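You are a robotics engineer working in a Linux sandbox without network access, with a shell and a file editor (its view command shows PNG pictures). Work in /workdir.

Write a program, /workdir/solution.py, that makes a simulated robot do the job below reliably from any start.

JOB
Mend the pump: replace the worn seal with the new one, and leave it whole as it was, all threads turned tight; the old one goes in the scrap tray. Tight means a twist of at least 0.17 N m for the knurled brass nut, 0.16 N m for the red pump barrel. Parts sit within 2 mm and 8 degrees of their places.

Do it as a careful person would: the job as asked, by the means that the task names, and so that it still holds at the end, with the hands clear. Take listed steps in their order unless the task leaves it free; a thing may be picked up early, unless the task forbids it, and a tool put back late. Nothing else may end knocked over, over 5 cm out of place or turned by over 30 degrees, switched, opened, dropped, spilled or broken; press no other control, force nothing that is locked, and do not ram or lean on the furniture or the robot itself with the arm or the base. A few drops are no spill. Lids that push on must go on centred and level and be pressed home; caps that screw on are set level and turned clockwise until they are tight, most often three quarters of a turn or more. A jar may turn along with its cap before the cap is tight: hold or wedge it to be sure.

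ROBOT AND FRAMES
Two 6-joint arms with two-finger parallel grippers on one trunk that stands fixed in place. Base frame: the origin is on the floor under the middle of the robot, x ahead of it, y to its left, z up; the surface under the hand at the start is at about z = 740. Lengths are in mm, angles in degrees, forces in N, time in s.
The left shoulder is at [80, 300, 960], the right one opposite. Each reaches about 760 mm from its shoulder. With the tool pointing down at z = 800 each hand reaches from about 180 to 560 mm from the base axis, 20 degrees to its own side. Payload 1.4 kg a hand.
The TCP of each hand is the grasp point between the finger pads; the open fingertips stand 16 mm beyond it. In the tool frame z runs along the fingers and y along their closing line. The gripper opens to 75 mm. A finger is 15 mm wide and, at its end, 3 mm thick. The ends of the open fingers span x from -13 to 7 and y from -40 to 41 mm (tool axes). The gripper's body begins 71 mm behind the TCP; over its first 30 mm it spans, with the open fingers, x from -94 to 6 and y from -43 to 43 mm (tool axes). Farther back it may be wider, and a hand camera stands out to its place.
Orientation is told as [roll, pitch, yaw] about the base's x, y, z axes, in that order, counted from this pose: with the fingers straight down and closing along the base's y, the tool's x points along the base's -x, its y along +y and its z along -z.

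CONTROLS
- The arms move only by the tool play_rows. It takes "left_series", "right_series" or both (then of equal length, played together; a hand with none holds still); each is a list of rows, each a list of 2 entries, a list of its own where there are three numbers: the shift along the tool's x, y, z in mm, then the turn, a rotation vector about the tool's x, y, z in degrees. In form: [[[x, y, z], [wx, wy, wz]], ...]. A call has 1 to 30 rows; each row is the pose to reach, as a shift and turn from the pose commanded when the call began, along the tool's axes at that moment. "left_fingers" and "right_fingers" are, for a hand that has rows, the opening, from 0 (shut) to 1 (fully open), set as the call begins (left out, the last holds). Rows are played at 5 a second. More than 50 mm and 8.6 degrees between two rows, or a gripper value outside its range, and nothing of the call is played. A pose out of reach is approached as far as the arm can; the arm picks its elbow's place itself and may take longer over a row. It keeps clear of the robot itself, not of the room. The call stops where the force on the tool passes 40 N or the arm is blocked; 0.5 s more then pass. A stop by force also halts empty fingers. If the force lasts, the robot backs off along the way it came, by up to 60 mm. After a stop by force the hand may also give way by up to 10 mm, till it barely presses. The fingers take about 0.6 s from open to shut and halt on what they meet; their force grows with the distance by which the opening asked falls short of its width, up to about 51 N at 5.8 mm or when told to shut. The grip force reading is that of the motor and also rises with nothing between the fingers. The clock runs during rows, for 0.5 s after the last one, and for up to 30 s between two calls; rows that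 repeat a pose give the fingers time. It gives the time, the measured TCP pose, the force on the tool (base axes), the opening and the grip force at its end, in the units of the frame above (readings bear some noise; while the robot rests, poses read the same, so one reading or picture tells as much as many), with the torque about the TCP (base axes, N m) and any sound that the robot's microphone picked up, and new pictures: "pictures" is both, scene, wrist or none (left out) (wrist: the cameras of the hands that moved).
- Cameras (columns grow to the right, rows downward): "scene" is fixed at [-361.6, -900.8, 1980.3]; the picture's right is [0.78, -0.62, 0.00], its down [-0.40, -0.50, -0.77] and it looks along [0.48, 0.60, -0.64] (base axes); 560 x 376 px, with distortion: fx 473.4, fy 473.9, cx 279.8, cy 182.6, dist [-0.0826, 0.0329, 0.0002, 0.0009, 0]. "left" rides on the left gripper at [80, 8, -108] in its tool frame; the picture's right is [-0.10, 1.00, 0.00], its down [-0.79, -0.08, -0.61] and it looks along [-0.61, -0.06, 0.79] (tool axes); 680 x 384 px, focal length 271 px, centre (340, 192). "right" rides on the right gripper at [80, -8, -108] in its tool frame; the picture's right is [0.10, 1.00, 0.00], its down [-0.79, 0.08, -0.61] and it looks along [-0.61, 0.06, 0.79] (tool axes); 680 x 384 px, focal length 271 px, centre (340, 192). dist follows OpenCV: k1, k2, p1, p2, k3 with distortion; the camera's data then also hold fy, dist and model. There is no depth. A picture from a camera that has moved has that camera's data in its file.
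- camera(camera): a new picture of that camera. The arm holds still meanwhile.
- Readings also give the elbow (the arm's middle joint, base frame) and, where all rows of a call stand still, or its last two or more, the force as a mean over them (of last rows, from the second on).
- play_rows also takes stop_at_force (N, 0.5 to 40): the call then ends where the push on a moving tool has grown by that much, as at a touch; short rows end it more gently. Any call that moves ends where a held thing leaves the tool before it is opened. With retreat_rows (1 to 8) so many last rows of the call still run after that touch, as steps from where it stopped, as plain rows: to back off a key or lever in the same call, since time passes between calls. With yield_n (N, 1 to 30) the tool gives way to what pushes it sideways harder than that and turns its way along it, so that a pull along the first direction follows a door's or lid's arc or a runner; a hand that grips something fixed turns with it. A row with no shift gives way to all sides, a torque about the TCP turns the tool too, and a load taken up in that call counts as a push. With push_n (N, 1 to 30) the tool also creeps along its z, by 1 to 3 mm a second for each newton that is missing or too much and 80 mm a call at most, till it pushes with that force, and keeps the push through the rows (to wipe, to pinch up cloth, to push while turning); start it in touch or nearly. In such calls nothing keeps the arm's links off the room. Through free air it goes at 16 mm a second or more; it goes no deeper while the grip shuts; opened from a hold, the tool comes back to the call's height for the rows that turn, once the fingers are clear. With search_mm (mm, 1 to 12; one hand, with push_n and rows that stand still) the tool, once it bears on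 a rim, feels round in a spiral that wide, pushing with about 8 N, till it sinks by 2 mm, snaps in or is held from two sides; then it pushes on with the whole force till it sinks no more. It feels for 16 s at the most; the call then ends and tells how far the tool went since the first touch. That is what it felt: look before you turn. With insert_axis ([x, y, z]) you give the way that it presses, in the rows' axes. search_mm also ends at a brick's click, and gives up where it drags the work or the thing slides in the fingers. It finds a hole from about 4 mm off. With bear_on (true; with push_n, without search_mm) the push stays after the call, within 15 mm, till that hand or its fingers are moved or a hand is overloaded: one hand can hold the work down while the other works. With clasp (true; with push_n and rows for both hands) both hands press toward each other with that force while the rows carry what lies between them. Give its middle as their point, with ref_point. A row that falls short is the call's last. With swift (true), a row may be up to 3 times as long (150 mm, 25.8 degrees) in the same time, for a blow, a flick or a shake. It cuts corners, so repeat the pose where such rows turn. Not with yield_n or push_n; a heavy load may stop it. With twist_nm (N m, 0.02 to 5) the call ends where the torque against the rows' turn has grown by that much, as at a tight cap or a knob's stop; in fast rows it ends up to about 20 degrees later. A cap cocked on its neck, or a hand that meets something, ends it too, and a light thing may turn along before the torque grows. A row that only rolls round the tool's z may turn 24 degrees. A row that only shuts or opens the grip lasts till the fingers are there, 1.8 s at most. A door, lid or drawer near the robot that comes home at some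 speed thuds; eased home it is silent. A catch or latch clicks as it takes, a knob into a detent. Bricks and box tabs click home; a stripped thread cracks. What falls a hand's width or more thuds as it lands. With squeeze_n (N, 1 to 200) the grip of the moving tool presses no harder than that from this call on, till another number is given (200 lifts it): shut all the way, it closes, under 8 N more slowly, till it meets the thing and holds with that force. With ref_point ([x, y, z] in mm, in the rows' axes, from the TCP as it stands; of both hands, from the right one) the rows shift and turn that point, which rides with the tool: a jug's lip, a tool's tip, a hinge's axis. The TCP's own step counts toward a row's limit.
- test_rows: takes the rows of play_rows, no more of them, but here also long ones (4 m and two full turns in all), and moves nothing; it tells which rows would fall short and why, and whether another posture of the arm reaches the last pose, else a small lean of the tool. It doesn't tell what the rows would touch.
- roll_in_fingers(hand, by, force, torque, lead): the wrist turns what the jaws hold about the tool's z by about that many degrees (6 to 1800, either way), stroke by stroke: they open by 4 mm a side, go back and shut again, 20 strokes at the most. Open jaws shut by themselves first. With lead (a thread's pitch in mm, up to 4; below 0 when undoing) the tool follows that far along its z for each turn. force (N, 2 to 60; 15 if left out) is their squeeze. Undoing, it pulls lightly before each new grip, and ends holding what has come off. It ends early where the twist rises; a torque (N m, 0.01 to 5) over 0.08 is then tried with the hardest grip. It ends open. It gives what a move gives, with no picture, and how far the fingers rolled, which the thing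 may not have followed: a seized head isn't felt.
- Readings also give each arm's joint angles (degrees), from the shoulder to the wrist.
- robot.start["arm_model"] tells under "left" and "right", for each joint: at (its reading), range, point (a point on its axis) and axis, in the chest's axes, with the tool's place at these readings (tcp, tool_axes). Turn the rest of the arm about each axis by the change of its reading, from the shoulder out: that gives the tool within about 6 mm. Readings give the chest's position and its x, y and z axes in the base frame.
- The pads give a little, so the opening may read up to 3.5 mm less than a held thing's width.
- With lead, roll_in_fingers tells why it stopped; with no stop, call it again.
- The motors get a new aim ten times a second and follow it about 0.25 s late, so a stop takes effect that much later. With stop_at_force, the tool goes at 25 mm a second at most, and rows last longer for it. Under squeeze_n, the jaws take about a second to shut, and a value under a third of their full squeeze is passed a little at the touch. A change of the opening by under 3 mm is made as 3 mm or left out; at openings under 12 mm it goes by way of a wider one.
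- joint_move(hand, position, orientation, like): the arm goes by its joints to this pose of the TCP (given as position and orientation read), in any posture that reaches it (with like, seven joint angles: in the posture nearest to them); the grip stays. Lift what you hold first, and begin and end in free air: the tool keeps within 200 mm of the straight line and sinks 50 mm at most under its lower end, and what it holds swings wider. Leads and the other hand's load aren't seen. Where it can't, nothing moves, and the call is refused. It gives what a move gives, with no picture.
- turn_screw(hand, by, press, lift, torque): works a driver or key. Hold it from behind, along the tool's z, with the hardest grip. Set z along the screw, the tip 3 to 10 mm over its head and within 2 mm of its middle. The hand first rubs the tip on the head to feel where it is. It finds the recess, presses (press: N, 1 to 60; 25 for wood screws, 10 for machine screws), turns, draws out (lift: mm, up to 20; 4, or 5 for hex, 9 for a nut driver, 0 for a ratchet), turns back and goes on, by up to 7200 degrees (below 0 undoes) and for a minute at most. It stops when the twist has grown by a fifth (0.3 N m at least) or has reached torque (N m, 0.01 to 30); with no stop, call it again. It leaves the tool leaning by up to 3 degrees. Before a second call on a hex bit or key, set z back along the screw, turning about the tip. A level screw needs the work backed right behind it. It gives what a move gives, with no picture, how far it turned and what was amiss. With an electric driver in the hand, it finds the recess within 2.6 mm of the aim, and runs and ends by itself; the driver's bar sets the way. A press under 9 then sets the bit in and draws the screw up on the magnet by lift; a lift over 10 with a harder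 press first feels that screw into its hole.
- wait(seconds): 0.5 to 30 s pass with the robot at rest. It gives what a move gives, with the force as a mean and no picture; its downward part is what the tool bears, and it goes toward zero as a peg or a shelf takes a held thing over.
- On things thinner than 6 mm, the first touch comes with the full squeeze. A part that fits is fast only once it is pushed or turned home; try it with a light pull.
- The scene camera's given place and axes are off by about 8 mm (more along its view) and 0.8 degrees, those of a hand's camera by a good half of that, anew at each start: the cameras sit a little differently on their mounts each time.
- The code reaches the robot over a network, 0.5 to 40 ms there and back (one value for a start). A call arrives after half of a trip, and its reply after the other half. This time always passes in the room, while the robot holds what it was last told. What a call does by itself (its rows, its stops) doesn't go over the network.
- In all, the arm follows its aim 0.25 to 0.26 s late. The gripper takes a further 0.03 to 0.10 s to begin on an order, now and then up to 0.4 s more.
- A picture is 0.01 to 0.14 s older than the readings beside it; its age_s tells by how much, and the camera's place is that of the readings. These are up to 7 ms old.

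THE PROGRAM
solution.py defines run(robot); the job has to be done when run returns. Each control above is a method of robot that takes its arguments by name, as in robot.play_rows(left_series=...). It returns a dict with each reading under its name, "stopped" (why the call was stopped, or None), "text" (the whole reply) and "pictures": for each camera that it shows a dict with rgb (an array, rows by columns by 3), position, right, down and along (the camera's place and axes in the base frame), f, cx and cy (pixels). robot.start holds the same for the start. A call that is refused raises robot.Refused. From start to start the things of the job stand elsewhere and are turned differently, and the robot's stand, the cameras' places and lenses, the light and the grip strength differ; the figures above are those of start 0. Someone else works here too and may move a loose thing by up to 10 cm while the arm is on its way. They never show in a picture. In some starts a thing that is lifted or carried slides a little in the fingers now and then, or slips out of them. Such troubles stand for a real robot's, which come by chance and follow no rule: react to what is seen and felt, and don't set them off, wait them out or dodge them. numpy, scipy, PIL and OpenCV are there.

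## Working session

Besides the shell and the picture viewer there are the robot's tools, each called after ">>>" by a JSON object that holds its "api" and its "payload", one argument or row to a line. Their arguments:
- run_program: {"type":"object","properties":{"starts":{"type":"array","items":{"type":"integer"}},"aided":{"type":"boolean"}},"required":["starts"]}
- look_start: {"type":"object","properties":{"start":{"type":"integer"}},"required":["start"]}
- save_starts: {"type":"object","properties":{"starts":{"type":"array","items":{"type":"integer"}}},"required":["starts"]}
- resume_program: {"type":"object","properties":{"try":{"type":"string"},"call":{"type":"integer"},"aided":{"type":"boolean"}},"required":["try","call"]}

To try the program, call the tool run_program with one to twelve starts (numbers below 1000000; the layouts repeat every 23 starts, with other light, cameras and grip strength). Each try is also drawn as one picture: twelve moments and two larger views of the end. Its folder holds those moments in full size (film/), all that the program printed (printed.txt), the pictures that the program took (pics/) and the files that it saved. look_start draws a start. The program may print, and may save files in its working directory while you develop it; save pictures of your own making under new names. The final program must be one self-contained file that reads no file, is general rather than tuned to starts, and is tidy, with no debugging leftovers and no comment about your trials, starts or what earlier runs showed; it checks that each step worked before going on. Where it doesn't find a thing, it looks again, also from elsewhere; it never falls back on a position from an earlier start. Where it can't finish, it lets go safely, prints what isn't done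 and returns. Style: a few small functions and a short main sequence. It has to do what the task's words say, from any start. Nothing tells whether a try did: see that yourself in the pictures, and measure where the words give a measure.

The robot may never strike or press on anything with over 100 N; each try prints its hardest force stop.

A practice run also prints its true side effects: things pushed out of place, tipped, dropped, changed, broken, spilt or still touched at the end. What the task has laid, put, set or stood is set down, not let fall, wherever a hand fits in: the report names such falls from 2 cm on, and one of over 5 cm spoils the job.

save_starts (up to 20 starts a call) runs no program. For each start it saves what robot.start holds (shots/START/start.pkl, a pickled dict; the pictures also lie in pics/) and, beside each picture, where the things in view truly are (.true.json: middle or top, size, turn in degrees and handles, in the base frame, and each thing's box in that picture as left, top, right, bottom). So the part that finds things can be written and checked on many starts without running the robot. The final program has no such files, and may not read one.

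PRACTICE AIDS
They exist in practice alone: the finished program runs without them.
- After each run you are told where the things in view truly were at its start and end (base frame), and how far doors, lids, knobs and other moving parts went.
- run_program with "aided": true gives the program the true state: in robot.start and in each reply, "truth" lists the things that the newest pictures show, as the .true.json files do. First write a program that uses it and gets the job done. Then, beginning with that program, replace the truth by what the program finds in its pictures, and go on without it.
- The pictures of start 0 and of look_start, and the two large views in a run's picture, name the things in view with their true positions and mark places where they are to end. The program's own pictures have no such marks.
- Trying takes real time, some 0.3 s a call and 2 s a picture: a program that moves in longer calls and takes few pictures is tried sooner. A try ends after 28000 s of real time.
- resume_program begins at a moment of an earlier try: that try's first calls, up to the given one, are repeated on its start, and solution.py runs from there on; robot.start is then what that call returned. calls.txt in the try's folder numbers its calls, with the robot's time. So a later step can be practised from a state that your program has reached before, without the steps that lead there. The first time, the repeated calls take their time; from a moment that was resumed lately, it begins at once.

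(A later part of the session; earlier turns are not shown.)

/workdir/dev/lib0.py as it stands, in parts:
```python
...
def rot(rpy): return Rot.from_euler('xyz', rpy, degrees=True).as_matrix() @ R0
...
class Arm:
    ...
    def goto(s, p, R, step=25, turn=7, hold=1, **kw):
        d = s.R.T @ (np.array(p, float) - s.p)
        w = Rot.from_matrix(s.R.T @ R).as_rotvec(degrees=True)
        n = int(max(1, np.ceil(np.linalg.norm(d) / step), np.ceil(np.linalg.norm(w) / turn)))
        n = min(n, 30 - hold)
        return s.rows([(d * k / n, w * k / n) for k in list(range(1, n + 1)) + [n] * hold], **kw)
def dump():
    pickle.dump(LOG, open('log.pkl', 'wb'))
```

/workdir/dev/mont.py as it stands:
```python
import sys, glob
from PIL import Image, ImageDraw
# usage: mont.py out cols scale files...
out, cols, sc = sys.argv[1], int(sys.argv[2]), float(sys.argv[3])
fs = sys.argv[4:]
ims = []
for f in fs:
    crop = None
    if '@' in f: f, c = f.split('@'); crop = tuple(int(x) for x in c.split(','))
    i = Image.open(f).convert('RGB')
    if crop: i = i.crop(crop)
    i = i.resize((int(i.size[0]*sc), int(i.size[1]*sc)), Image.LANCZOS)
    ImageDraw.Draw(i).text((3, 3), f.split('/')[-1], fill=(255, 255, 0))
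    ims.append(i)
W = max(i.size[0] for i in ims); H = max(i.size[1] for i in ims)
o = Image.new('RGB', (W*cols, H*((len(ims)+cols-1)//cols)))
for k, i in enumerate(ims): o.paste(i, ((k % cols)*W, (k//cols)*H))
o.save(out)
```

View /tmp/a.png

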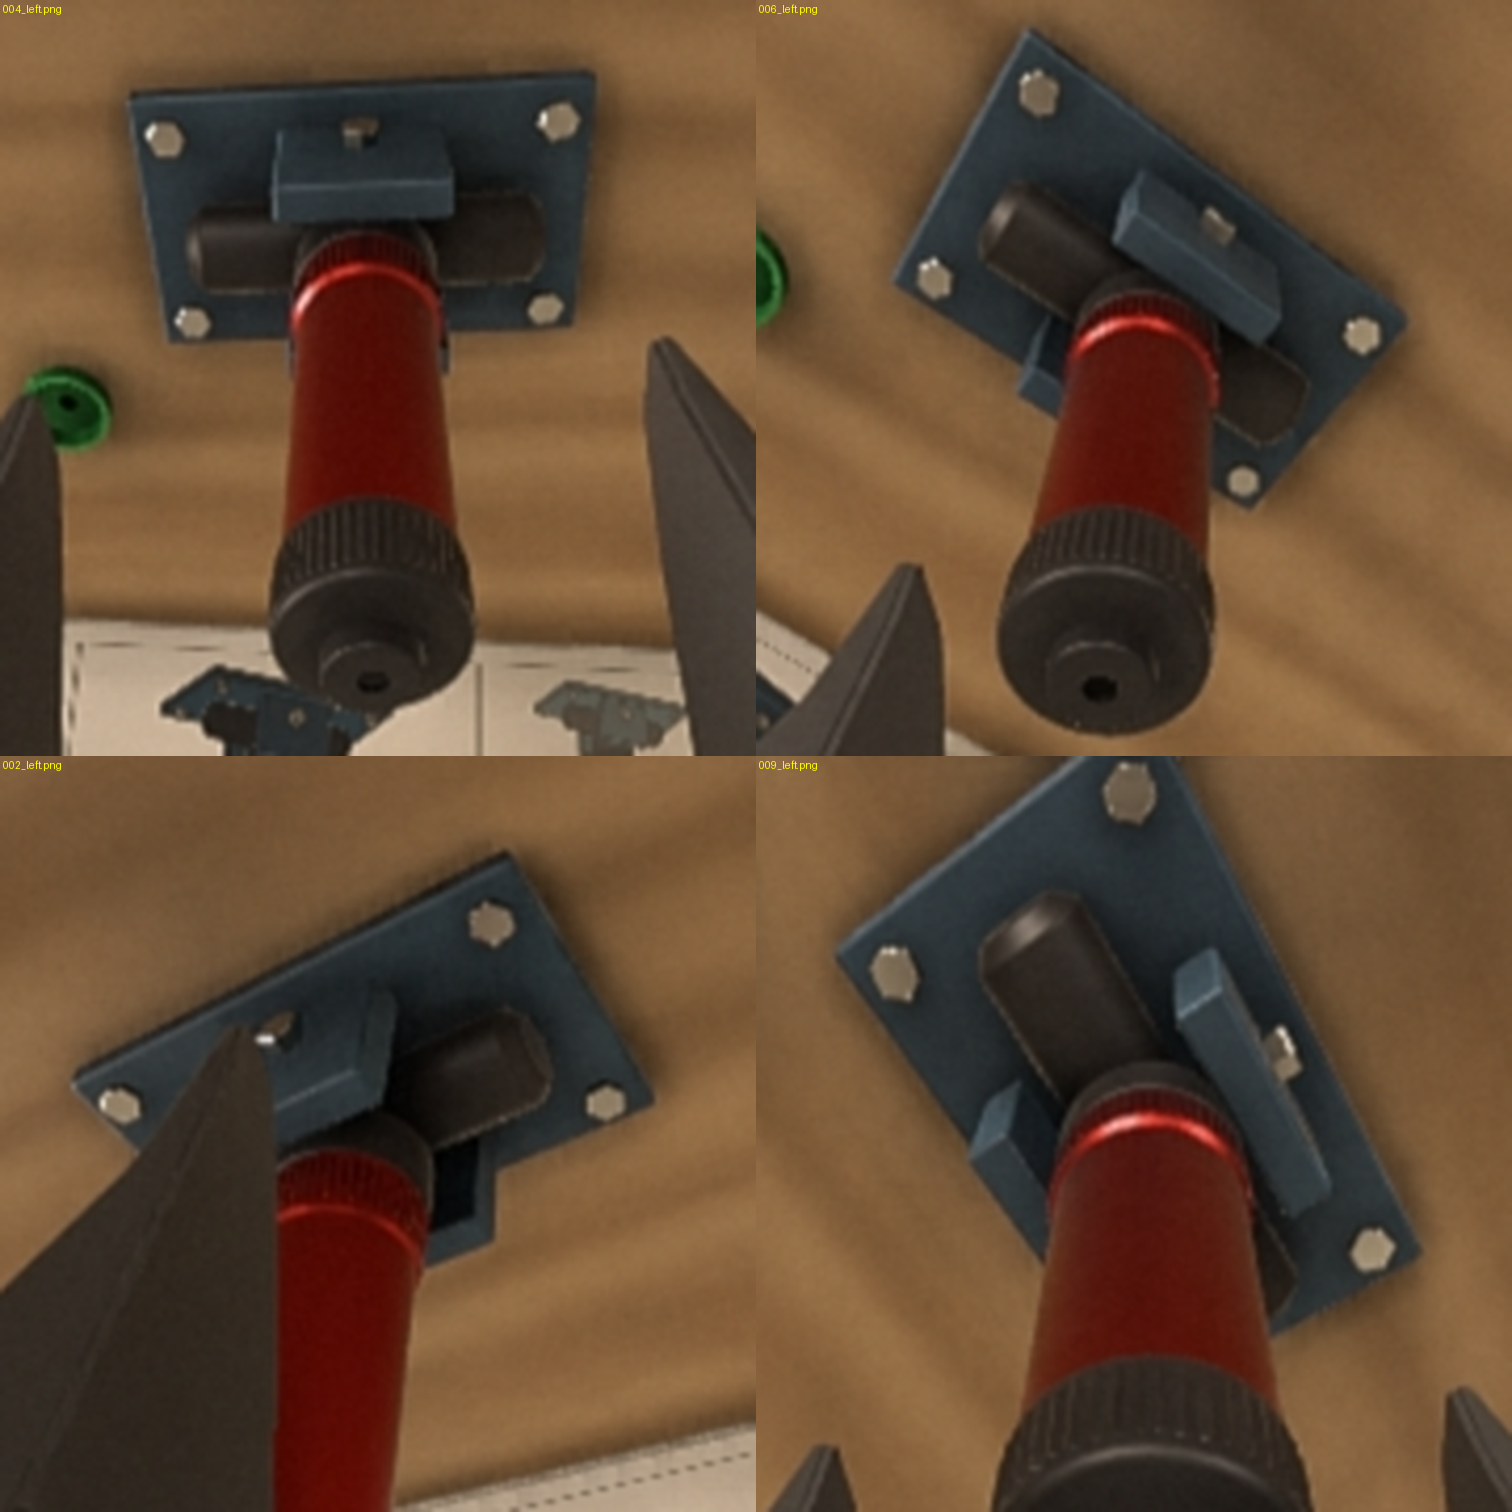

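```bash
cd /workdir/dev; cat > ba0.py <<'EOF'
import numpy as np, json
from scipy.optimize import least_squares
from scipy.spatial.transform import Rotation as Rot
D='/workdir/runs/004_start1/pics/'
def cam(n):
    j=json.load(open(D+n+'_left.json')); R=np.array([j['right'],j['down'],j['along']]).T
    return np.array(j['position']),Rot.from_matrix(R).as_matrix()
obs={'004':((260,70,0,0),dict(mm=(164,139),mp=(558,121),pp=(545,309),pm=(193,323),hole=(373,682),seal=(68,403),Cpp=(574,324),Cpm=(170,342),Bmm=(130,93),Bmp=(595,72))),
'006':((230,30,756,0),dict(mm=(1039,93),mp=(1361,335),pp=(1243,481),pm=(933,277),hole=(1099,689),Bmm=(1027,29),Cpp=(1252,509),Cpm=(893,282))),
'002':((210,100,0,756),dict(mm=(119,1105),mp=(492,923),pp=(605,1103),Bmp=(506,850),Cpp=(654,1102))),
'009':((250,0,756,756),dict(mm=(1129,793),pm=(894,973),mp=(1372,1249),Cpm=(836,957),Cmp=(1421,1251)))}
names=list(obs)
def f(x,show=False):
    bx,by,bz,a,b,t=x[:6]; r=[]
    P={'hole':(477,105,918),'seal':(538,7,742.5)}
    for k,(sx,sy) in dict(mm=(-1,-1),mp=(-1,1),pp=(1,1),pm=(1,-1)).items():
        P[k]=(477+sx*bx,105+sy*by,740+bz);P['C'+k]=(477+sx*a,105+sy*b,740+t);P['B'+k]=(477+sx*a,105+sy*b,740)
    for i,n in enumerate(names):
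        p,R=cam(n); d=x[6+6*i:12+6*i]; p=p+d[:3]; R=Rot.from_rotvec(d[3:],degrees=True).as_matrix()@R
        (x0,y0,ox,oy),o=obs[n]
        for k,(X,Y) in o.items():
            c=R.T@(np.array(P[k])-p); e=271.1*c[:2]/c[2]+[340,192]-[x0+(X-ox)/4.2,y0+(Y-oy)/4.2]
            r+=list(e/.3)
            if show: print(n,k,np.round(e,2))
        r+=list(d[:3]/15)+list(d[3:]/5)
    return np.array(r)
s=least_squares(f,np.r_[30,50,9,40,60,5,np.zeros(24)]); f(s.x,True); print(np.round(s.x[:6],1)); print(np.round(s.x[6:].reshape(-1,6),1))
EOF
python3 ba0.py | tail -40
```

```text
004 mm [ 0.18 -0.05]
004 mp [ 0.56 -0.07]
004 pp [ 0.21 -0.16]
004 pm [-0.09 -0.21]
004 hole [-0.03  0.06]
004 seal [0.33 0.36]
004 Cpp [-0.44  0.37]
004 Cpm [-0.32 -0.23]
004 Bmm [0.05 0.08]
004 Bmp [-0.47 -0.16]
006 mm [-0.42  0.23]
006 mp [ 0.46 -0.06]
006 pp [ 0.2 -0.2]
006 pm [0.15 0.51]
006 hole [-0.02 -0.05]
006 Bmm [ 0.35 -0.12]
006 Cpp [-0.54 -0.02]
006 Cpm [-0.2 -0.3]
002 mm [0.   0.04]
002 mp [-0.35 -0.07]
002 pp [ 0.12 -0.11]
002 Bmp [0.3  0.07]
002 Cpp [-0.08  0.06]
009 mm [-0.18  0.04]
009 pm [0.29 0.35]
009 mp [ 0.15 -0.14]
009 Cpm [-0.18 -0.4 ]
009 Cmp [-0.07  0.15]
[28.2 52.6  9.4 37.4 61.8  4.5]
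[[ 1.1 -6.1 -3.2  0.2 -0.9  2.4]
 [ 3.6 -4.8 -2.5  0.4 -0.9  1.9]
 [-3.  -1.2 -2.4 -0.3 -1.2  2.6]
 [13.3  0.6  0.4 -0.3  1.   2. ]]
```

```bash
cd /workdir; python3 /workdir/dev/mont.py /tmp/a.png 2 3.2 runs/004_start1/pics/003_left.png@200,130,490,280 runs/003_start1/pics/003_left.png@200,130,490,280 shots/2/pics/000_left.png@200,130,490,280 runs/004_start1/pics/018_left.png@200,230,490,380
```

```text
(no output)
```

View /tmp/a.png

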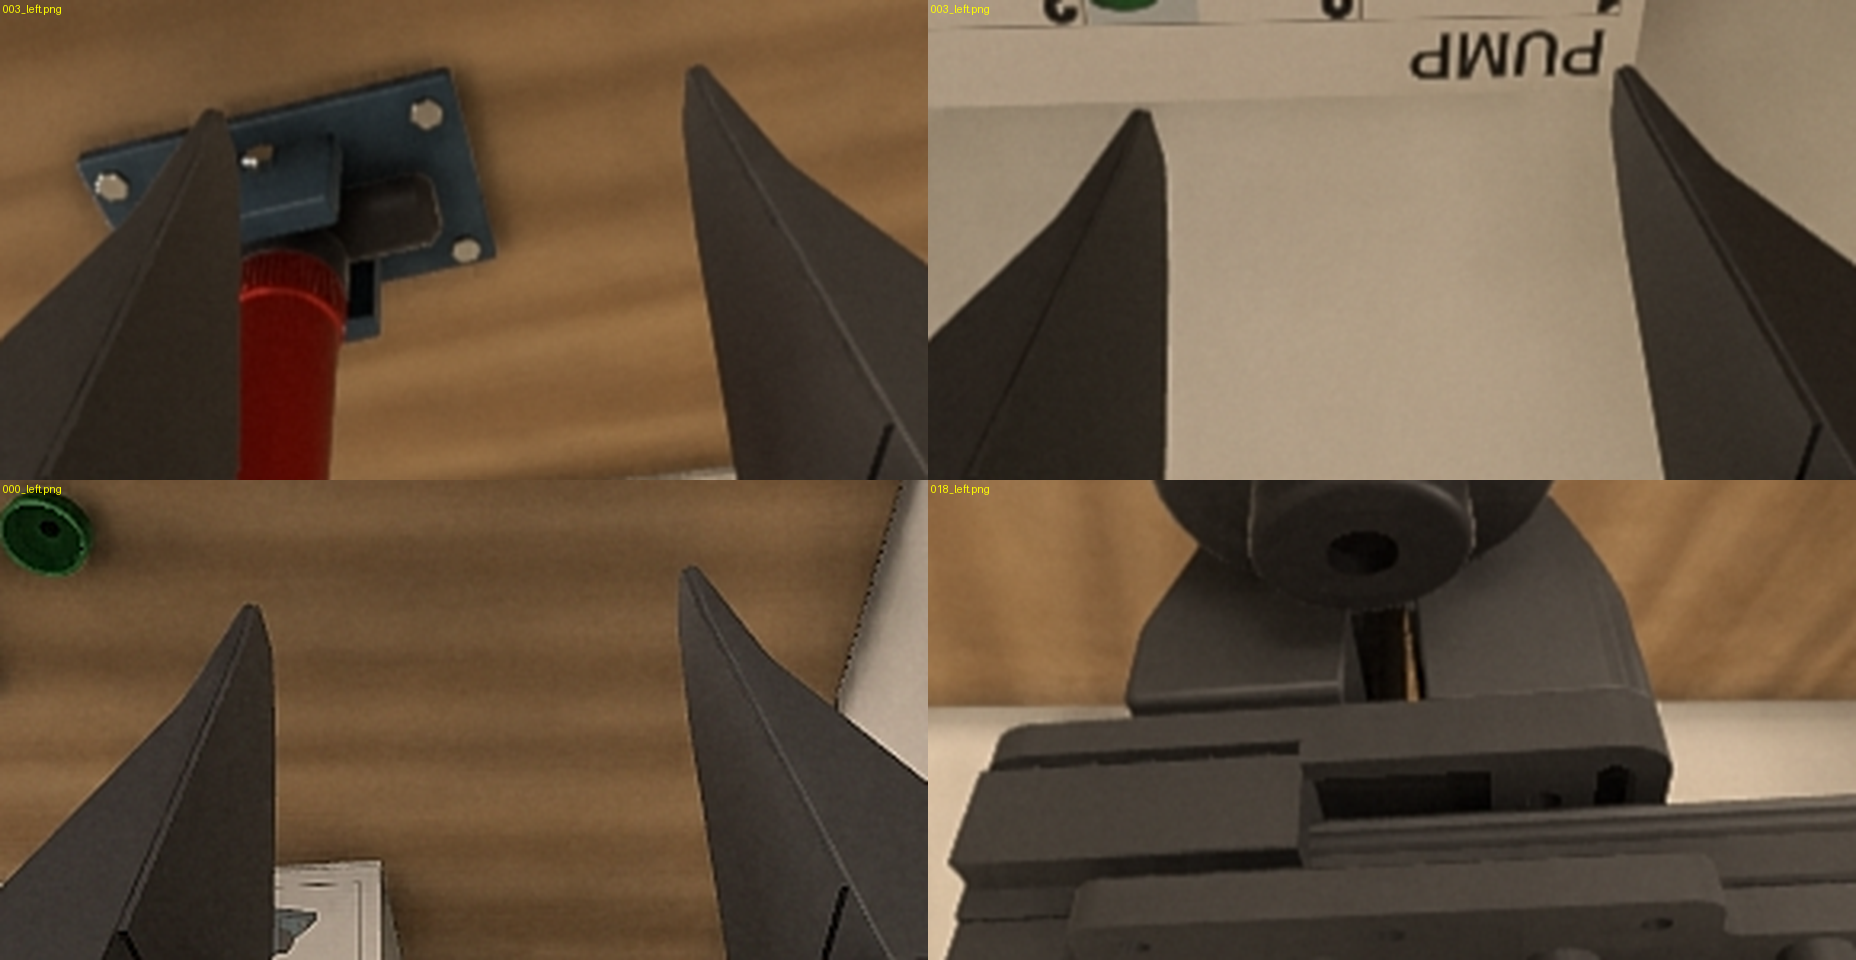

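```bash
cd /workdir/dev; cat > e3.py <<'EOF'
def run(robot):
    L = Arm(robot, 'left')
    th = {t['name']: t for t in robot.start['truth']}
    c = np.array(th['red pump barrel']['centre'])
    P = lambda dx, dy, z: [c[0] + dx, c[1] + dy, z]
    L.goto(P(-70, 100, 960), rot([0, 0, 20]))
    L.goto(P(-30, 0, 950), rot([0, 0, 60]), pictures='wrist')
    L.goto(P(0, 0, 900), rot([0, 0, 70]), pictures='wrist')
    Z = np.zeros(3)
    for ax in range(3):
        for sgn in [1] * 5 + [-1] * 6 + [1]:
            d = np.zeros(3); d[ax] = 1.5 * sgn
            L.rows([(d, Z)], tag=f'step{ax}{sgn:+d}', pictures='wrist')
    rng = np.random.default_rng(0)
    for k in range(6):
        d = rng.uniform(-2, 2, 3)
        rows = []
        for j in range(12):
            a = (1 - j / 12) * (-1) ** (j // 1)
            rows.append((d + a * np.array([7, 7, 5]), a * np.array([1.0, 1, 1])))
        print(np.round(L.R @ d, 1))
        L.rows(rows + [(d, Z)], tag='dither', pictures='wrist')
    dump()
EOF
cat lib0.py e3.py > ../solution.py
```

```text
(no output)
```

>>> {"api": "run_program", "payload": {
  "starts": [1],
  "aided": true
}}

```text
start 1: the program ran to its end; ended at 51 s after 45 calls; force stops 0; side effects: none; picture: runs/005_start1/film.png
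truly, at the start (base frame, mm): new seal middle [538.0, 7.0, 745.0], turned -40.0 degrees; red pump barrel middle [477.0, 105.0, 854.0], turned -90.0 degrees; scrap top [358.0, -49.0, 744.0], turned 162.0 degrees; brush wheel middle [437.0, -290.0, 756.0], turned -75.0 degrees; front orange clip middle [432.0, -433.0, 776.0], turned to 80.0 degrees (shut 0.0, open 80.0); brush wheel middle [517.0, -300.0, 756.0], turned -84.0 degrees; paddle wheel middle [512.0, -235.0, 756.0], turned -100.0 degrees; black handle middle [470.0, -180.0, 751.0], turned -86.0 degrees; blue cleaner tub middle [461.0, -425.0, 764.0], turned -90.0 degrees; back orange clip middle [512.0, -433.0, 776.0], turned to 80.0 degrees (shut 0.0, open 80.0); yellow sponge middle [437.0, -550.0, 767.0], turned -76.0 degrees; scrap tray middle [358.0, -49.0, 751.0], turned 162.0 degrees; leaflet middle [726.0, -425.0, 873.0], turned -90.0 degrees; clear cleaner lid middle [517.0, -615.0, 758.0], turned -87.0 degrees; leaflet middle [739.0, 32.0, 873.0], turned -96.0 degrees
truly, at the end (base frame, mm): new seal middle [538.0, 7.0, 745.0], turned -40.0 degrees; red pump barrel middle [477.0, 105.0, 854.0], turned -90.0 degrees; scrap top [358.0, -49.0, 744.0], turned 162.0 degrees; brush wheel middle [437.0, -290.0, 756.0], turned -75.0 degrees; front orange clip middle [432.0, -433.0, 776.0], turned to 80.0 degrees (shut 0.0, open 80.0); brush wheel middle [517.0, -300.0, 756.0], turned -84.0 degrees; paddle wheel middle [512.0, -235.0, 756.0], turned -100.0 degrees; black handle middle [470.0, -180.0, 751.0], turned -86.0 degrees; blue cleaner tub middle [461.0, -425.0, 764.0], turned -90.0 degrees; back orange clip middle [512.0, -433.0, 776.0], turned to 80.0 degrees (shut 0.0, open 80.0);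 scrap tray middle [358.0, -49.0, 751.0], turned 162.0 degrees; leaflet middle [739.0, 32.0, 873.0], turned -96.0 degrees; yellow sponge middle [437.0, -550.0, 767.0], turned -76.0 degrees; leaflet middle [726.0, -425.0, 873.0], turned -90.0 degrees; clear cleaner lid middle [517.0, -615.0, 758.0], turned -87.0 degrees
truly, parts that move: front orange clip turns from 0 (shut) to 80 (open) degrees: 80 at the start, 80 to 80 on the way, 80 at the end; back orange clip turns from 0 (shut) to 80 (open) degrees: 80 at the start, 80 to 80 on the way, 80 at the end
g=0.1 stop=None
step1+1    t=23.1 p=[476.3, 100.8, 900.5] o=[-0.1, 0.0, 70.2] F=[0.1, -0.3, 1.2] T=[0.01, -0.04, 0.03] w=74.9 g=0.0 stop=None
step2+1    t=23.9 p=[476.3, 100.7, 900.4] o=[-0.1, 0.0, 70.2] F=[0.7, -0.1, 1.4] T=[0.04, 0.01, 0.01] w=74.9 g=0.1 stop=None
step2+1    t=24.6 p=[476.0, 101.0, 899.4] o=[0.0, 0.0, 70.2] F=[1.4, -1.1, 0.9] T=[0.04, 0.02, 0.04] w=74.9 g=0.0 stop=None
step2+1    t=25.4 p=[475.0, 101.2, 897.7] o=[0.3, 0.0, 70.2] F=[-6.8, 1.3, 0.0] T=[0.05, 0.0, 0.01] w=74.9 g=0.0 stop=None
step2+1    t=26.1 p=[474.7, 101.5, 896.5] o=[0.3, 0.0, 70.2] F=[1.1, -2.0, 1.4] T=[0.03, 0.06, 0.06] w=74.9 g=0.0 stop=None
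step2+1    t=26.9 p=[474.8, 101.3, 894.9] o=[0.2, 0.0, 70.2] F=[5.1, -2.5, 2.9] T=[0.02, 0.08, 0.03] w=74.9 g=0.0 stop=None
step2-1    t=27.7 p=[474.7, 101.3, 894.7] o=[0.3, 0.0, 70.2] F=[-1.0, -0.5, 1.3] T=[0.04, -0.03, 0.04] w=74.9 g=0.1 stop=None
step2-1    t=28.4 p=[474.4, 101.2, 894.9] o=[0.3, 0.0, 70.2] F=[-6.4, 1.9, -3.2] T=[0.02, -0.06, 0.02] w=74.9 g=0.0 stop=None
step2-1    t=29.2 p=[474.7, 101.3, 895.4] o=[0.3, 0.0, 70.2] F=[-6.2, 2.5, -2.1] T=[0.03, -0.04, 0.06] w=74.9 g=0.0 stop=None
step2-1    t=29.9 p=[475.0, 101.2, 896.9] o=[0.2, 0.0, 70.2] F=[-6.4, 2.6, -2.5] T=[0.01, -0.12, 0.05] w=74.9 g=0.2 stop=None
step2-1    t=30.7 p=[474.5, 101.5, 896.8] o=[0.4, 0.0, 70.2] F=[-12.2, 2.3, -3.0] T=[-0.02, -0.08, 0.03] w=74.9 g=0.0 stop=None
step2-1    t=31.4 p=[475.0, 101.5, 899.1] o=[0.3, 0.0, 70.2] F=[-6.0, 1.5, -0.9] T=[0.05, -0.03, 0.02] w=74.9 g=0.0 stop=None
step2+1    t=32.2 p=[475.1, 101.5, 899.0] o=[0.3, 0.0, 70.2] F=[-5.4, 2.0, -1.5] T=[0.02, -0.03, 0.0] w=74.9 g=0.0 stop=None
[ 0.7 -0.8  1.8]
dither     t=35.3 p=[474.9, 101.4, 896.4] o=[0.8, 0.4, 70.3] F=[0.4, -0.1, -1.0] T=[0.01, -0.01, 0.01] w=74.9 g=0.1 stop=None
[-0.6  2.2 -1.6]
dither     t=38.5 p=[474.8, 103.9, 894.7] o=[0.9, 0.3, 70.2] F=[2.9, -1.7, 0.1] T=[0.01, 0.03, -0.02] w=74.9 g=0.1 stop=None
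[-1.  -0.1 -0.2]
dither     t=41.6 p=[473.7, 103.7, 897.1] o=[0.6, 0.4, 70.2] F=[-0.7, -0.1, -0.4] T=[0.02, 0.01, -0.02] w=74.9 g=0.1 stop=None
[-1.8 -1.2  2. ]
dither     t=44.8 p=[472.1, 102.6, 897.1] o=[0.8, 0.3, 70.3] F=[4.5, -1.4, 1.1] T=[0.02, 0.05, 0.03] w=74.9 g=0.2 stop=None
[ 1.3 -2.  -0.9]
dither     t=48.0 p=[473.5, 101.6, 895.7] o=[0.8, 0.4, 70.3] F=[-1.4, 0.6, -0.4] T=[0.02, -0.02, -0.01] w=74.9 g=0.0 stop=None
[-0.9  1.7 -0.2]
dither     t=51.1 p=[472.8, 102.7, 896.4] o=[0.7, 0.2, 70.3] F=[-0.5, 0.0, 1.0] T=[0.03, 0.01, 0.03] w=74.9 g=0.1 stop=None
```

```bash
cd /workdir/dev; python3 -c "
import pickle,numpy as np
for tag,s,r in pickle.load(open('../runs/005_start1/log.pkl','rb'))[2:28]:
    print(tag,r['left_position'],r['left_orientation'],r['left_joint angles'],r['left_force'])
"
```

```text
rows [472.9, 101.0, 901.0] [0.3, -0.1, 69.4] [20.2, 44.7, 0.0, 60.5, 75.1, 90.1, 89.6] [-8.7, 3.4, -2.5]
step0+1 [473.3, 100.7, 901.0] [0.2, 0.0, 69.6] [20.3, 44.7, 0.0, 60.5, 75.0, 90.0, 89.8] [-5.8, 2.4, -0.2]
step0+1 [473.0, 100.3, 900.9] [0.3, 0.0, 69.6] [20.3, 44.7, 0.0, 60.5, 75.1, 90.0, 89.9] [-5.6, 3.3, -0.8]
step0+1 [473.3, 99.1, 900.1] [0.3, 0.0, 69.7] [20.4, 44.9, 0.0, 60.3, 75.1, 90.0, 90.2] [-6.2, 2.2, -1.5]
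step0+1 [473.3, 98.6, 900.1] [0.3, 0.0, 69.8] [20.5, 44.9, 0.0, 60.3, 75.1, 90.0, 90.3] [-4.6, 1.8, -0.5]
step0+1 [473.4, 98.2, 900.4] [0.3, 0.0, 69.9] [20.5, 44.9, 0.0, 60.3, 75.1, 90.0, 90.4] [-3.5, 1.3, -0.5]
step0-1 [473.5, 98.5, 900.4] [0.3, 0.0, 69.9] [20.5, 44.9, 0.0, 60.3, 75.1, 90.0, 90.4] [-7.0, 1.9, -0.4]
step0-1 [473.7, 98.9, 900.5] [0.2, 0.0, 70.0] [20.4, 44.9, 0.0, 60.3, 75.0, 90.0, 90.4] [-1.1, 0.9, -0.1]
step0-1 [473.9, 99.4, 900.4] [0.3, 0.0, 70.0] [20.4, 44.9, 0.0, 60.3, 75.0, 90.0, 90.4] [-2.5, 1.6, 0.7]
step0-1 [474.3, 100.4, 900.3] [0.3, 0.0, 70.1] [20.2, 44.9, 0.0, 60.3, 75.1, 90.0, 90.3] [-4.3, 1.6, -0.7]
step0-1 [474.4, 100.6, 900.3] [0.3, 0.0, 70.1] [20.2, 44.9, 0.0, 60.3, 75.1, 90.0, 90.3] [-4.7, 0.5, -1.4]
step0-1 [474.9, 101.6, 900.4] [0.2, 0.0, 70.2] [20.1, 44.9, 0.0, 60.3, 75.0, 90.0, 90.3] [0.6, -1.1, 1.1]
step0+1 [474.7, 101.4, 900.2] [0.3, 0.0, 70.2] [20.1, 44.9, 0.0, 60.3, 75.1, 90.0, 90.3] [-4.5, 0.1, -1.2]
step1+1 [473.8, 101.7, 899.5] [0.4, 0.0, 70.2] [20.1, 44.8, 0.0, 60.6, 75.0, 90.0, 90.4] [6.0, -2.1, 2.1]
step1+1 [471.7, 102.5, 896.1] [1.0, 0.0, 70.2] [20.1, 44.9, 0.0, 61.4, 74.7, 90.0, 90.3] [-2.9, 0.3, 0.2]
step1+1 [470.5, 103.1, 894.3] [1.2, 0.0, 70.2] [20.1, 44.8, 0.0, 61.9, 74.5, 90.0, 90.3] [6.6, -2.7, 1.1]
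step1+1 [469.0, 103.9, 891.5] [1.6, 0.0, 70.2] [20.1, 44.8, 0.0, 62.5, 74.3, 90.0, 90.3] [6.2, -3.2, 0.9]
step1+1 [466.3, 104.5, 889.6] [1.9, 0.0, 70.2] [20.1, 44.4, 0.0, 63.6, 73.9, 90.0, 90.3] [7.6, -3.0, 0.4]
step1-1 [466.4, 104.6, 889.5] [1.9, 0.0, 70.2] [20.1, 44.5, 0.0, 63.5, 73.9, 90.0, 90.3] [3.9, -2.7, 1.1]
step1-1 [467.2, 104.2, 890.2] [1.8, 0.0, 70.2] [20.1, 44.5, 0.0, 63.3, 73.9, 90.0, 90.3] [-1.0, 0.6, -1.8]
step1-1 [470.3, 103.0, 893.5] [1.0, 0.0, 70.2] [20.1, 44.5, 0.0, 62.5, 74.0, 90.0, 90.3] [-4.0, 0.9, -1.5]
step1-1 [473.3, 101.9, 897.3] [0.3, 0.0, 70.2] [20.1, 44.6, 0.0, 61.5, 74.2, 90.0, 90.3] [-5.3, 2.1, -2.0]
step1-1 [474.7, 101.4, 898.9] [0.1, 0.0, 70.2] [20.1, 44.7, 0.0, 61.0, 74.4, 90.0, 90.3] [-8.0, 1.5, -1.6]
step1-1 [476.1, 100.9, 900.4] [0.0, 0.0, 70.2] [20.1, 45.1, 0.0, 60.0, 74.9, 90.0, 90.3] [-7.2, 1.7, -1.8]
step1+1 [476.3, 100.8, 900.5] [-0.1, 0.0, 70.2] [20.1, 45.0, 0.0, 60.1, 74.8, 90.0, 90.3] [0.1, -0.3, 1.2]
step2+1 [476.3, 100.7, 900.4] [-0.1, 0.0, 70.2] [20.1, 45.0, 0.0, 60.1, 74.8, 90.0, 90.3] [0.7, -0.1, 1.4]
```

```bash
cd /workdir/dev; cat > e4.py <<'EOF'
def run(robot):
    import builtins, io, contextlib
    with contextlib.redirect_stdout(io.StringIO()):
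        for side, s in (('left', 1), ('right', -1)):
            A = Arm(robot, side)
            A.goto([270, s * 250, 860], rot([0, 0, 0]))
            for o in (1, .7, .4, .15):
                A.rows([(np.zeros(3), np.zeros(3))] * 4, fingers=o, pictures='wrist')
    dump()
EOF
cat lib0.py e4.py > ../solution.py
cat > vis.py <<'EOF'
import numpy as np, cv2
from scipy.spatial.transform import Rotation as Rot
from scipy.optimize import least_squares
F, C = 271.1, np.array([339.5, 191.5])
def proj(X): return F * X[..., :2] / np.maximum(X[..., 2:], 1) + C
def lathe(*prof, n=48):
    a = np.linspace(0, 2 * np.pi, n, endpoint=False)
    return np.vstack([np.c_[r * np.cos(a), r * np.sin(a), np.full(n, z)] for r, z in prof])
def box(x0, x1, y0, y1, z0, z1):
    return np.array([[x, y, z] for x in (x0, x1) for y in (y0, y1) for z in (z0, z1)], float)
def outline(X, step=2.5):
    uv = proj(X)
    i = cv2.convexHull(uv.astype(np.float32), returnPoints=False).ravel()
    j = np.roll(i, -1)
    d = uv[j] - uv[i]
    ln = np.linalg.norm(d, axis=1)
    cum = np.r_[0, np.cumsum(ln)]
    s = np.arange(step / 2, cum[-1], max(step, cum[-1] / 400))
    k = np.searchsorted(cum, s) - 1
    t = ((s - cum[k]) / ln[k])[:, None]
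    n = np.c_[d[k, 1], -d[k, 0]] / ln[k, None]
    return i[k], j[k], t, n
def hull(X): return cv2.convexHull(proj(X).astype(np.float32))
def hidden(uv, hulls, margin=2.5):
    h = np.zeros(len(uv), bool)
    for H in hulls:
        h |= np.array([cv2.pointPolygonTest(H, (float(a), float(b)), True) > -margin for a, b in uv])
    return h | (uv[:, 0] < 3) | (uv[:, 0] > 676) | (uv[:, 1] < 3) | (uv[:, 1] > 380)
def edges(img, uv, n, reach):
    s = np.arange(-reach - 1.5, reach + 1.51, .5)
    tg = np.c_[-n[:, 1], n[:, 0]]
    prof = 0
    for o in (-1, 0, 1):
        P = (uv + o * tg)[:, None] + s[None, :, None] * n[:, None]
        prof = prof + cv2.remap(img, P[..., 0].astype(np.float32), P[..., 1].astype(np.float32), cv2.INTER_LINEAR, borderMode=cv2.BORDER_REPLICATE) / 3
    g = (prof[:, :-4] + prof[:, 1:-3] - prof[:, 3:-1] - prof[:, 4:]) / 2
    s = s[2:-2]
    k = 1 + np.argmax((g * np.exp(-.5 * (s / reach) ** 2))[:, 1:-1], 1)
    r = np.arange(len(k))
    a, b, c = g[r, k - 1], g[r, k], g[r, k + 1]
    off = s[k] + .5 * np.clip((a - c) / np.minimum(2 * (a - 2 * b + c), -1e-6), -1, 1)
    return off, b
EOF
```

```text
(no output)
```

>>> {"api": "run_program", "payload": {
  "starts": [1,2]
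}}

```text
start 1: the program ran to its end; ended at 16 s after 10 calls; force stops 0; side effects: none; picture: runs/006_start1/film.png
truly, at the start (base frame, mm): new seal middle [538.0, 7.0, 745.0], turned -40.0 degrees; red pump barrel middle [477.0, 105.0, 854.0], turned -90.0 degrees; scrap top [358.0, -49.0, 744.0], turned 162.0 degrees; brush wheel middle [437.0, -290.0, 756.0], turned -75.0 degrees; front orange clip middle [432.0, -433.0, 776.0], turned to 80.0 degrees (shut 0.0, open 80.0); brush wheel middle [517.0, -300.0, 756.0], turned -84.0 degrees; paddle wheel middle [512.0, -235.0, 756.0], turned -100.0 degrees; black handle middle [470.0, -180.0, 751.0], turned -86.0 degrees; blue cleaner tub middle [461.0, -425.0, 764.0], turned -90.0 degrees; back orange clip middle [512.0, -433.0, 776.0], turned to 80.0 degrees (shut 0.0, open 80.0); yellow sponge middle [437.0, -550.0, 767.0], turned -76.0 degrees; scrap tray middle [358.0, -49.0, 751.0], turned 162.0 degrees; leaflet middle [726.0, -425.0, 873.0], turned -90.0 degrees; clear cleaner lid middle [517.0, -615.0, 758.0], turned -87.0 degrees; leaflet middle [739.0, 32.0, 873.0], turned -96.0 degrees
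truly, at the end (base frame, mm): new seal middle [538.0, 7.0, 745.0], turned -40.0 degrees; red pump barrel middle [477.0, 105.0, 854.0], turned -90.0 degrees; scrap top [358.0, -49.0, 744.0], turned 162.0 degrees; brush wheel middle [437.0, -290.0, 756.0], turned -75.0 degrees; black handle middle [470.0, -180.0, 751.0], turned -86.0 degrees; scrap tray middle [358.0, -49.0, 751.0], turned 162.0 degrees; front orange clip middle [432.0, -433.0, 776.0], turned to 80.0 degrees (shut 0.0, open 80.0); paddle wheel middle [512.0, -235.0, 756.0], turned -100.0 degrees; brush wheel middle [517.0, -300.0, 756.0], turned -84.0 degrees; blue cleaner tub middle [461.0, -425.0, 764.0], turned -90.0 degrees; back orange clip middle [512.0, -433.0, 776.0], turned to 80.0 degrees (shut 0.0, open 80.0); yellow sponge middle [437.0, -550.0, 767.0], turned -76.0 degrees
truly, parts that move: front orange clip turns from 0 (shut) to 80 (open) degrees: 80 at the start, 80 to 80 on the way, 80 at the end; back orange clip turns from 0 (shut) to 80 (open) degrees: 80 at the start, 80 to 80 on the way, 80 at the end

start 2: the program ran to its end; ended at 16 s after 10 calls; force stops 0; side effects: none; picture: runs/006_start2/film.png
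truly, at the start (base frame, mm): new seal middle [446.0, 162.0, 745.0], turned -142.0 degrees; red pump barrel middle [477.0, 55.0, 854.0], turned -90.0 degrees; scrap top [432.0, -113.0, 744.0], turned 85.0 degrees; brush wheel middle [437.0, -340.0, 756.0], turned -75.0 degrees; black handle middle [470.0, -230.0, 751.0], turned -86.0 degrees; paddle wheel middle [512.0, -285.0, 756.0], turned -100.0 degrees; brush wheel middle [517.0, -350.0, 756.0], turned -84.0 degrees; front orange clip middle [432.0, -483.0, 776.0], turned to 80.0 degrees (shut 0.0, open 80.0); blue cleaner tub middle [461.0, -475.0, 764.0], turned -90.0 degrees; scrap tray middle [432.0, -113.0, 751.0], turned 85.0 degrees; back orange clip middle [512.0, -483.0, 776.0], turned to 80.0 degrees (shut 0.0, open 80.0); yellow sponge middle [437.0, -600.0, 767.0], turned -76.0 degrees; leaflet middle [726.0, -475.0, 873.0], turned -90.0 degrees; clear cleaner lid middle [517.0, -665.0, 758.0], turned -87.0 degrees; leaflet middle [730.0, 52.0, 873.0], turned -87.0 degrees
truly, at the end (base frame, mm): new seal middle [446.0, 162.0, 745.0], turned -142.0 degrees; red pump barrel middle [477.0, 55.0, 854.0], turned -90.0 degrees; scrap top [432.0, -113.0, 744.0], turned 85.0 degrees; brush wheel middle [437.0, -340.0, 756.0], turned -75.0 degrees; black handle middle [470.0, -230.0, 751.0], turned -86.0 degrees; scrap tray middle [432.0, -113.0, 751.0], turned 85.0 degrees; paddle wheel middle [512.0, -285.0, 756.0], turned -100.0 degrees; brush wheel middle [517.0, -350.0, 756.0], turned -84.0 degrees; front orange clip middle [432.0, -483.0, 776.0], turned to 80.0 degrees (shut 0.0, open 80.0); blue cleaner tub middle [461.0, -475.0, 764.0], turned -90.0 degrees; back orange clip middle [512.0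, -483.0, 776.0], turned to 80.0 degrees (shut 0.0, open 80.0); yellow sponge middle [437.0, -600.0, 767.0], turned -76.0 degrees
truly, parts that move: front orange clip turns from 0 (shut) to 80 (open) degrees: 80 at the start, 80 to 80 on the way, 80 at the end; back orange clip turns from 0 (shut) to 80 (open) degrees: 80 at the start, 80 to 80 on the way, 80 at the end
```

```bash
cd /workdir/runs/006_start2; python3 /workdir/dev/mont.py /tmp/a.png 4 0.62 $(ls pics/*_left.png | tail -4) $(ls pics/*_right.png | tail -4); cd /workdir/dev; python3 -c "
import pickle,numpy as np
from lib0 import *
for tag,s,r in pickle.load(open('../runs/006_start2/log.pkl','rb')):
    if s in r['pictures']:
        p=r['pictures'][s]; R=rot(r[s+'_orientation'])
        print(s,r[s+'_width'],np.round(R.T@(p['position']-r[s+'_position']),2),np.round(R.T@np.array([p['right'],p['down'],p['along']]).T,4).T.tolist())
"
```

```text
left 75.0 [  79.3     8.96 -107.43] [[-0.0968, 0.9953, -0.0003], [-0.7857, -0.0766, -0.6137], [-0.6109, -0.0591, 0.7895]]
left 53.0 [  79.34    8.94 -107.72] [[-0.0954, 0.9954, -0.001], [-0.7854, -0.0758, -0.6145], [-0.6118, -0.0579, 0.7889]]
left 30.0 [  79.34    8.94 -107.72] [[-0.0955, 0.9954, -0.0013], [-0.7855, -0.0761, -0.6142], [-0.6115, -0.0577, 0.7891]]
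left 11.0 [  79.34    8.94 -107.72] [[-0.0955, 0.9954, -0.0014], [-0.7856, -0.0761, -0.6142], [-0.6115, -0.0577, 0.7891]]
right 75.0 [  78.74   -8.35 -107.82] [[0.0985, 0.9951, -0.0005], [-0.7851, 0.0774, -0.6145], [-0.6115, 0.061, 0.789]]
right 53.0 [  78.62   -8.02 -107.83] [[0.098, 0.9952, 0.0001], [-0.7852, 0.0774, -0.6144], [-0.6114, 0.0601, 0.789]]
right 30.0 [  78.62   -8.12 -107.82] [[0.0983, 0.9952, 0.0002], [-0.785, 0.0777, -0.6146], [-0.6116, 0.0603, 0.7889]]
right 11.0 [  78.62   -8.12 -107.72] [[0.0992, 0.9951, 0.0002], [-0.7849, 0.0783, -0.6148], [-0.6117, 0.0608, 0.7888]]
```

View /tmp/a.png

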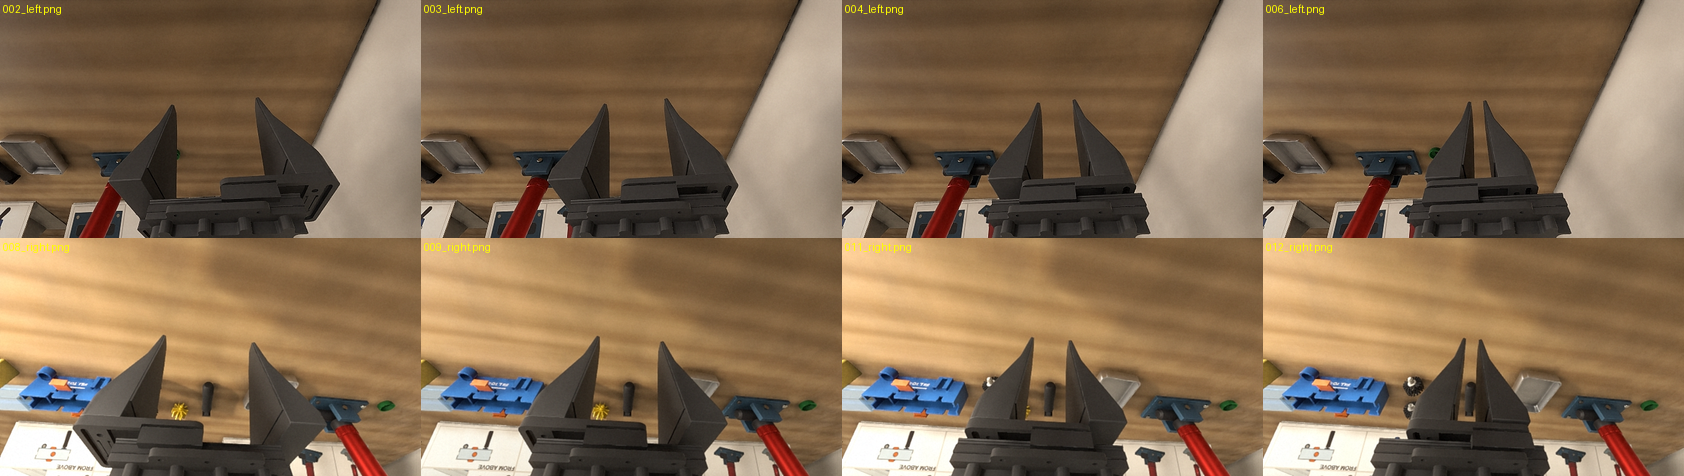

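```bash
cd /workdir/dev; cat > fing.py <<'EOF'
import pickle
from vis import *
from lib0 import rot
from scipy.sparse import lil_matrix
def mount(r,s):
    p=r['pictures'][s]; R=rot(r[s+'_orientation'])
    return R.T@(p['position']-r[s+'_position']), Rot.from_matrix(R.T@np.array([p['right'],p['down'],p['along']]).T).as_matrix()
views=[]
for st in range(23):
    r=pickle.load(open(f'../shots/{st}/start.pkl','rb'))
    for s in ('left','right'): views.append(((st,s),r,s))
for st in (1,2):
    for tag,s,r in pickle.load(open(f'../runs/006_start{st}/log.pkl','rb')):
        if s in r['pictures']: views.append(((st,s),r,s))
keys=sorted({v[0] for v in views}); M={}
for k,r,s in views: M.setdefault(k,mount(r,s))
print(np.mean([M[k][0]*[1,1 if k[1]=='left' else -1,1] for k in keys],0),np.std([M[k][0]*[1,1 if k[1]=='left' else -1,1] for k in keys],0))
a=np.array([(60,295),(127,222),(204,113),(220,110),(238,158),(240,300)])/3.2+[199.5,129.5]
b=np.array([(862,220),(787,160),(705,66),(690,68),(684,128),(706,270)])/3.2+[199.5,129.5]
p,R=M[(1,'left')]
def f(x):
    V=x[:18].reshape(6,3); pp=p+x[18:]
    return np.r_[(proj(((V+[0,37.5,0])*[1,-1,1]-pp)@R)-a).ravel(),(proj((V+[0,37.5,0]-pp)@R)-b).ravel(),x[18:]*.2,(V[3:,1]-0)*.5]
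s=least_squares(f,np.r_[np.tile([0,0,0.],6),0,0,0]); V=s.x[:18].reshape(6,3); print(np.round(V,1),s.x[18:],np.round(s.fun,1))
def pts(V,w,sg): return (V+[0,w/2,0])*[1,sg,1]
D={k:np.zeros(6) for k in keys}
def cam(k,d): return M[k][0]+d[:3], M[k][1]@Rot.from_rotvec(d[3:],degrees=True).as_matrix()
def chan(r,s):
    im=r['pictures'][s]['rgb'].astype(np.float32); return -(im[...,0]-.6*im[...,2])
def samples(V,r,s,k,d,reach,shift=False):
    p,R=cam(k,d); out=[]; img=chan(r,s)
    for sg in (-1,1):
        uv=proj((pts(V,r[s+'_width'],sg)-p)@R)
        for i in range(5):
            e=uv[i+1]-uv[i]; L=np.linalg.norm(e); m=max(1,int(L/2)); t=(np.arange(m)+.5)/m
            n=np.tile(-sg*np.array([e[1],-e[0]])/L,(m,1)); q=uv[i]+t[:,None]*e
            off,g=edges(img,q,n,reach)
            out+=[(sg,i,t[j],*n[j],*(q[j]+off[j]*n[j]),g[j],*q[j]) for j in range(m)]
    o=np.array(out); return o[o[:,7]>.4*np.median(o[:,7])]
def res(V,r,s,k,d,o):
    p,R=cam(k,d); i=o[:,1].astype(int); X=V[i]+(V[i+1]-V[i])*o[:,2:3]+[0,r[s+'_width']/2,0]; X[:,1]*=o[:,0]
    return ((proj((X-p)@R)-o[:,5:7])*o[:,3:5]).sum(1)
PR=np.array([4,4,4,.5,.5,.5])
for rnd in range(3):
    for k,r,s in views[:46]:
        for reach in ((14,8,4,2) if rnd==0 else (2,)):
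            o=samples(V,r,s,k,D[k],reach)
            D[k]=least_squares(lambda d:np.r_[res(V,r,s,k,d,o)/(reach/6),d/PR],D[k],loss='cauchy').x
    O=[samples(V,r,s,k,D[k],2.5) for k,r,s in views]; V0=V.copy()
    def g(x):
        V=x[:18].reshape(6,3); d=x[18:].reshape(-1,6)
        e=np.concatenate([res(V,r,s,k,d[keys.index(k)],o) for (k,r,s),o in zip(views,O)])/.4
        return np.r_[np.sign(e)*np.sqrt(np.log1p(e*e)),(d/PR).ravel(),(V-V0).ravel()*1.0]
    n=sum(map(len,O)); S=lil_matrix((n+6*46+18,18+6*46)); c=0
    for (k,r,s),o in zip(views,O):
        S[c:c+len(o),:18]=1; j=18+6*keys.index(k); S[c:c+len(o),j:j+6]=1; c+=len(o)
    for j in range(6*46): S[n+j,18+j]=1
    for j in range(18): S[n+6*46+j,j]=1
    so=least_squares(g,np.r_[V.ravel(),np.concatenate([D[k] for k in keys])],jac_sparsity=S,max_nfev=25)
    V=so.x[:18].reshape(6,3); D=dict(zip(keys,so.x[18:].reshape(-1,6)))
    print(np.round(V,2).tolist(),np.median(np.abs(so.fun[:n]))*.4)
d=np.array([D[k] for k in keys]); print(np.round(d.mean(0),2),np.round(d.std(0),2))
t=np.array([(M[k][0]+D[k][:3])*[1,1 if k[1]=='left' else -1,1] for k in keys]); print(t.mean(0),t.std(0))
print(np.round(d[:8],1))
EOF
time python3 fing.py
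```

```text
[  78.96493711    8.59516886 -107.82782063] [0.68476877 0.59137689 0.53314568]
[[ 13.4   8.8 -33.3]
 [ 13.7   4.2 -21.1]
 [ 12.3   0.7   6.1]
 [  9.8  -0.4  10.4]
 [ -1.3  -0.3  11.7]
 [-18.6   0.7  -4.3]] [ 2.13277338e-05 -3.05009852e+00  1.12701041e-04] [-0.2 -2.6 -0.1 -1.7 -0.1 -0.7  0.1 -0.3  0.2  1.  -0.2  0.5  0.2  2.5
  0.1  1.6  0.1  0.7  0.2  0.3  0.1 -0.9 -0.4 -0.5  0.  -0.6  0.  -0.2
 -0.2  0.4]
[[10.3, 11.98, -31.22], [9.56, 6.86, -16.6], [9.05, 2.4, 10.8], [8.05, 0.13, 11.71], [-2.54, 0.09, 11.84], [-16.67, 0.11, -3.96]] 0.11824266428040908
[[8.06, 13.46, -30.2], [7.58, 7.42, -14.26], [7.52, 2.67, 12.94], [6.83, 0.15, 12.99], [-3.64, 0.11, 12.98], [-17.28, 0.14, -2.09]] 0.09232182151987547
[[6.87, 13.75, -29.28], [6.56, 7.45, -13.2], [6.52, 2.66, 14.08], [5.76, 0.17, 14.12], [-4.64, 0.13, 14.07], [-17.89, 0.13, -0.61]] 0.09072690109381142
[ 2.08 -1.31 -2.4  -0.01  0.07  0.08] [4.77 2.57 6.89 0.67 0.58 0.6 ]
[  81.0490303     8.5282783  -110.22803245] [4.60680229 2.62966309 6.91623468]
[[ 0.2 -0.9 -2.4  0.4 -0.5  0.2]
 [ 2.6  2.2 -4.  -1.2  0.5  0.5]
 [-2.1 -3.3  0.8 -0.   0.2  0.3]
 [ 5.6 -7.1 -6.4 -1.9  2.1  0.1]
 [-6.7  5.2  5.2  2.2 -2.5  0.3]
 [ 3.9  2.  -3.7  0.5 -0.2  0.2]
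 [-1.  -1.8 -1.7  0.5 -0.1 -0.2]
 [-0.7 -0.7  7.3 -0.1  0.1  0. ]]
real	0m10.517s
user	0m10.256s
sys	0m0.192s
```

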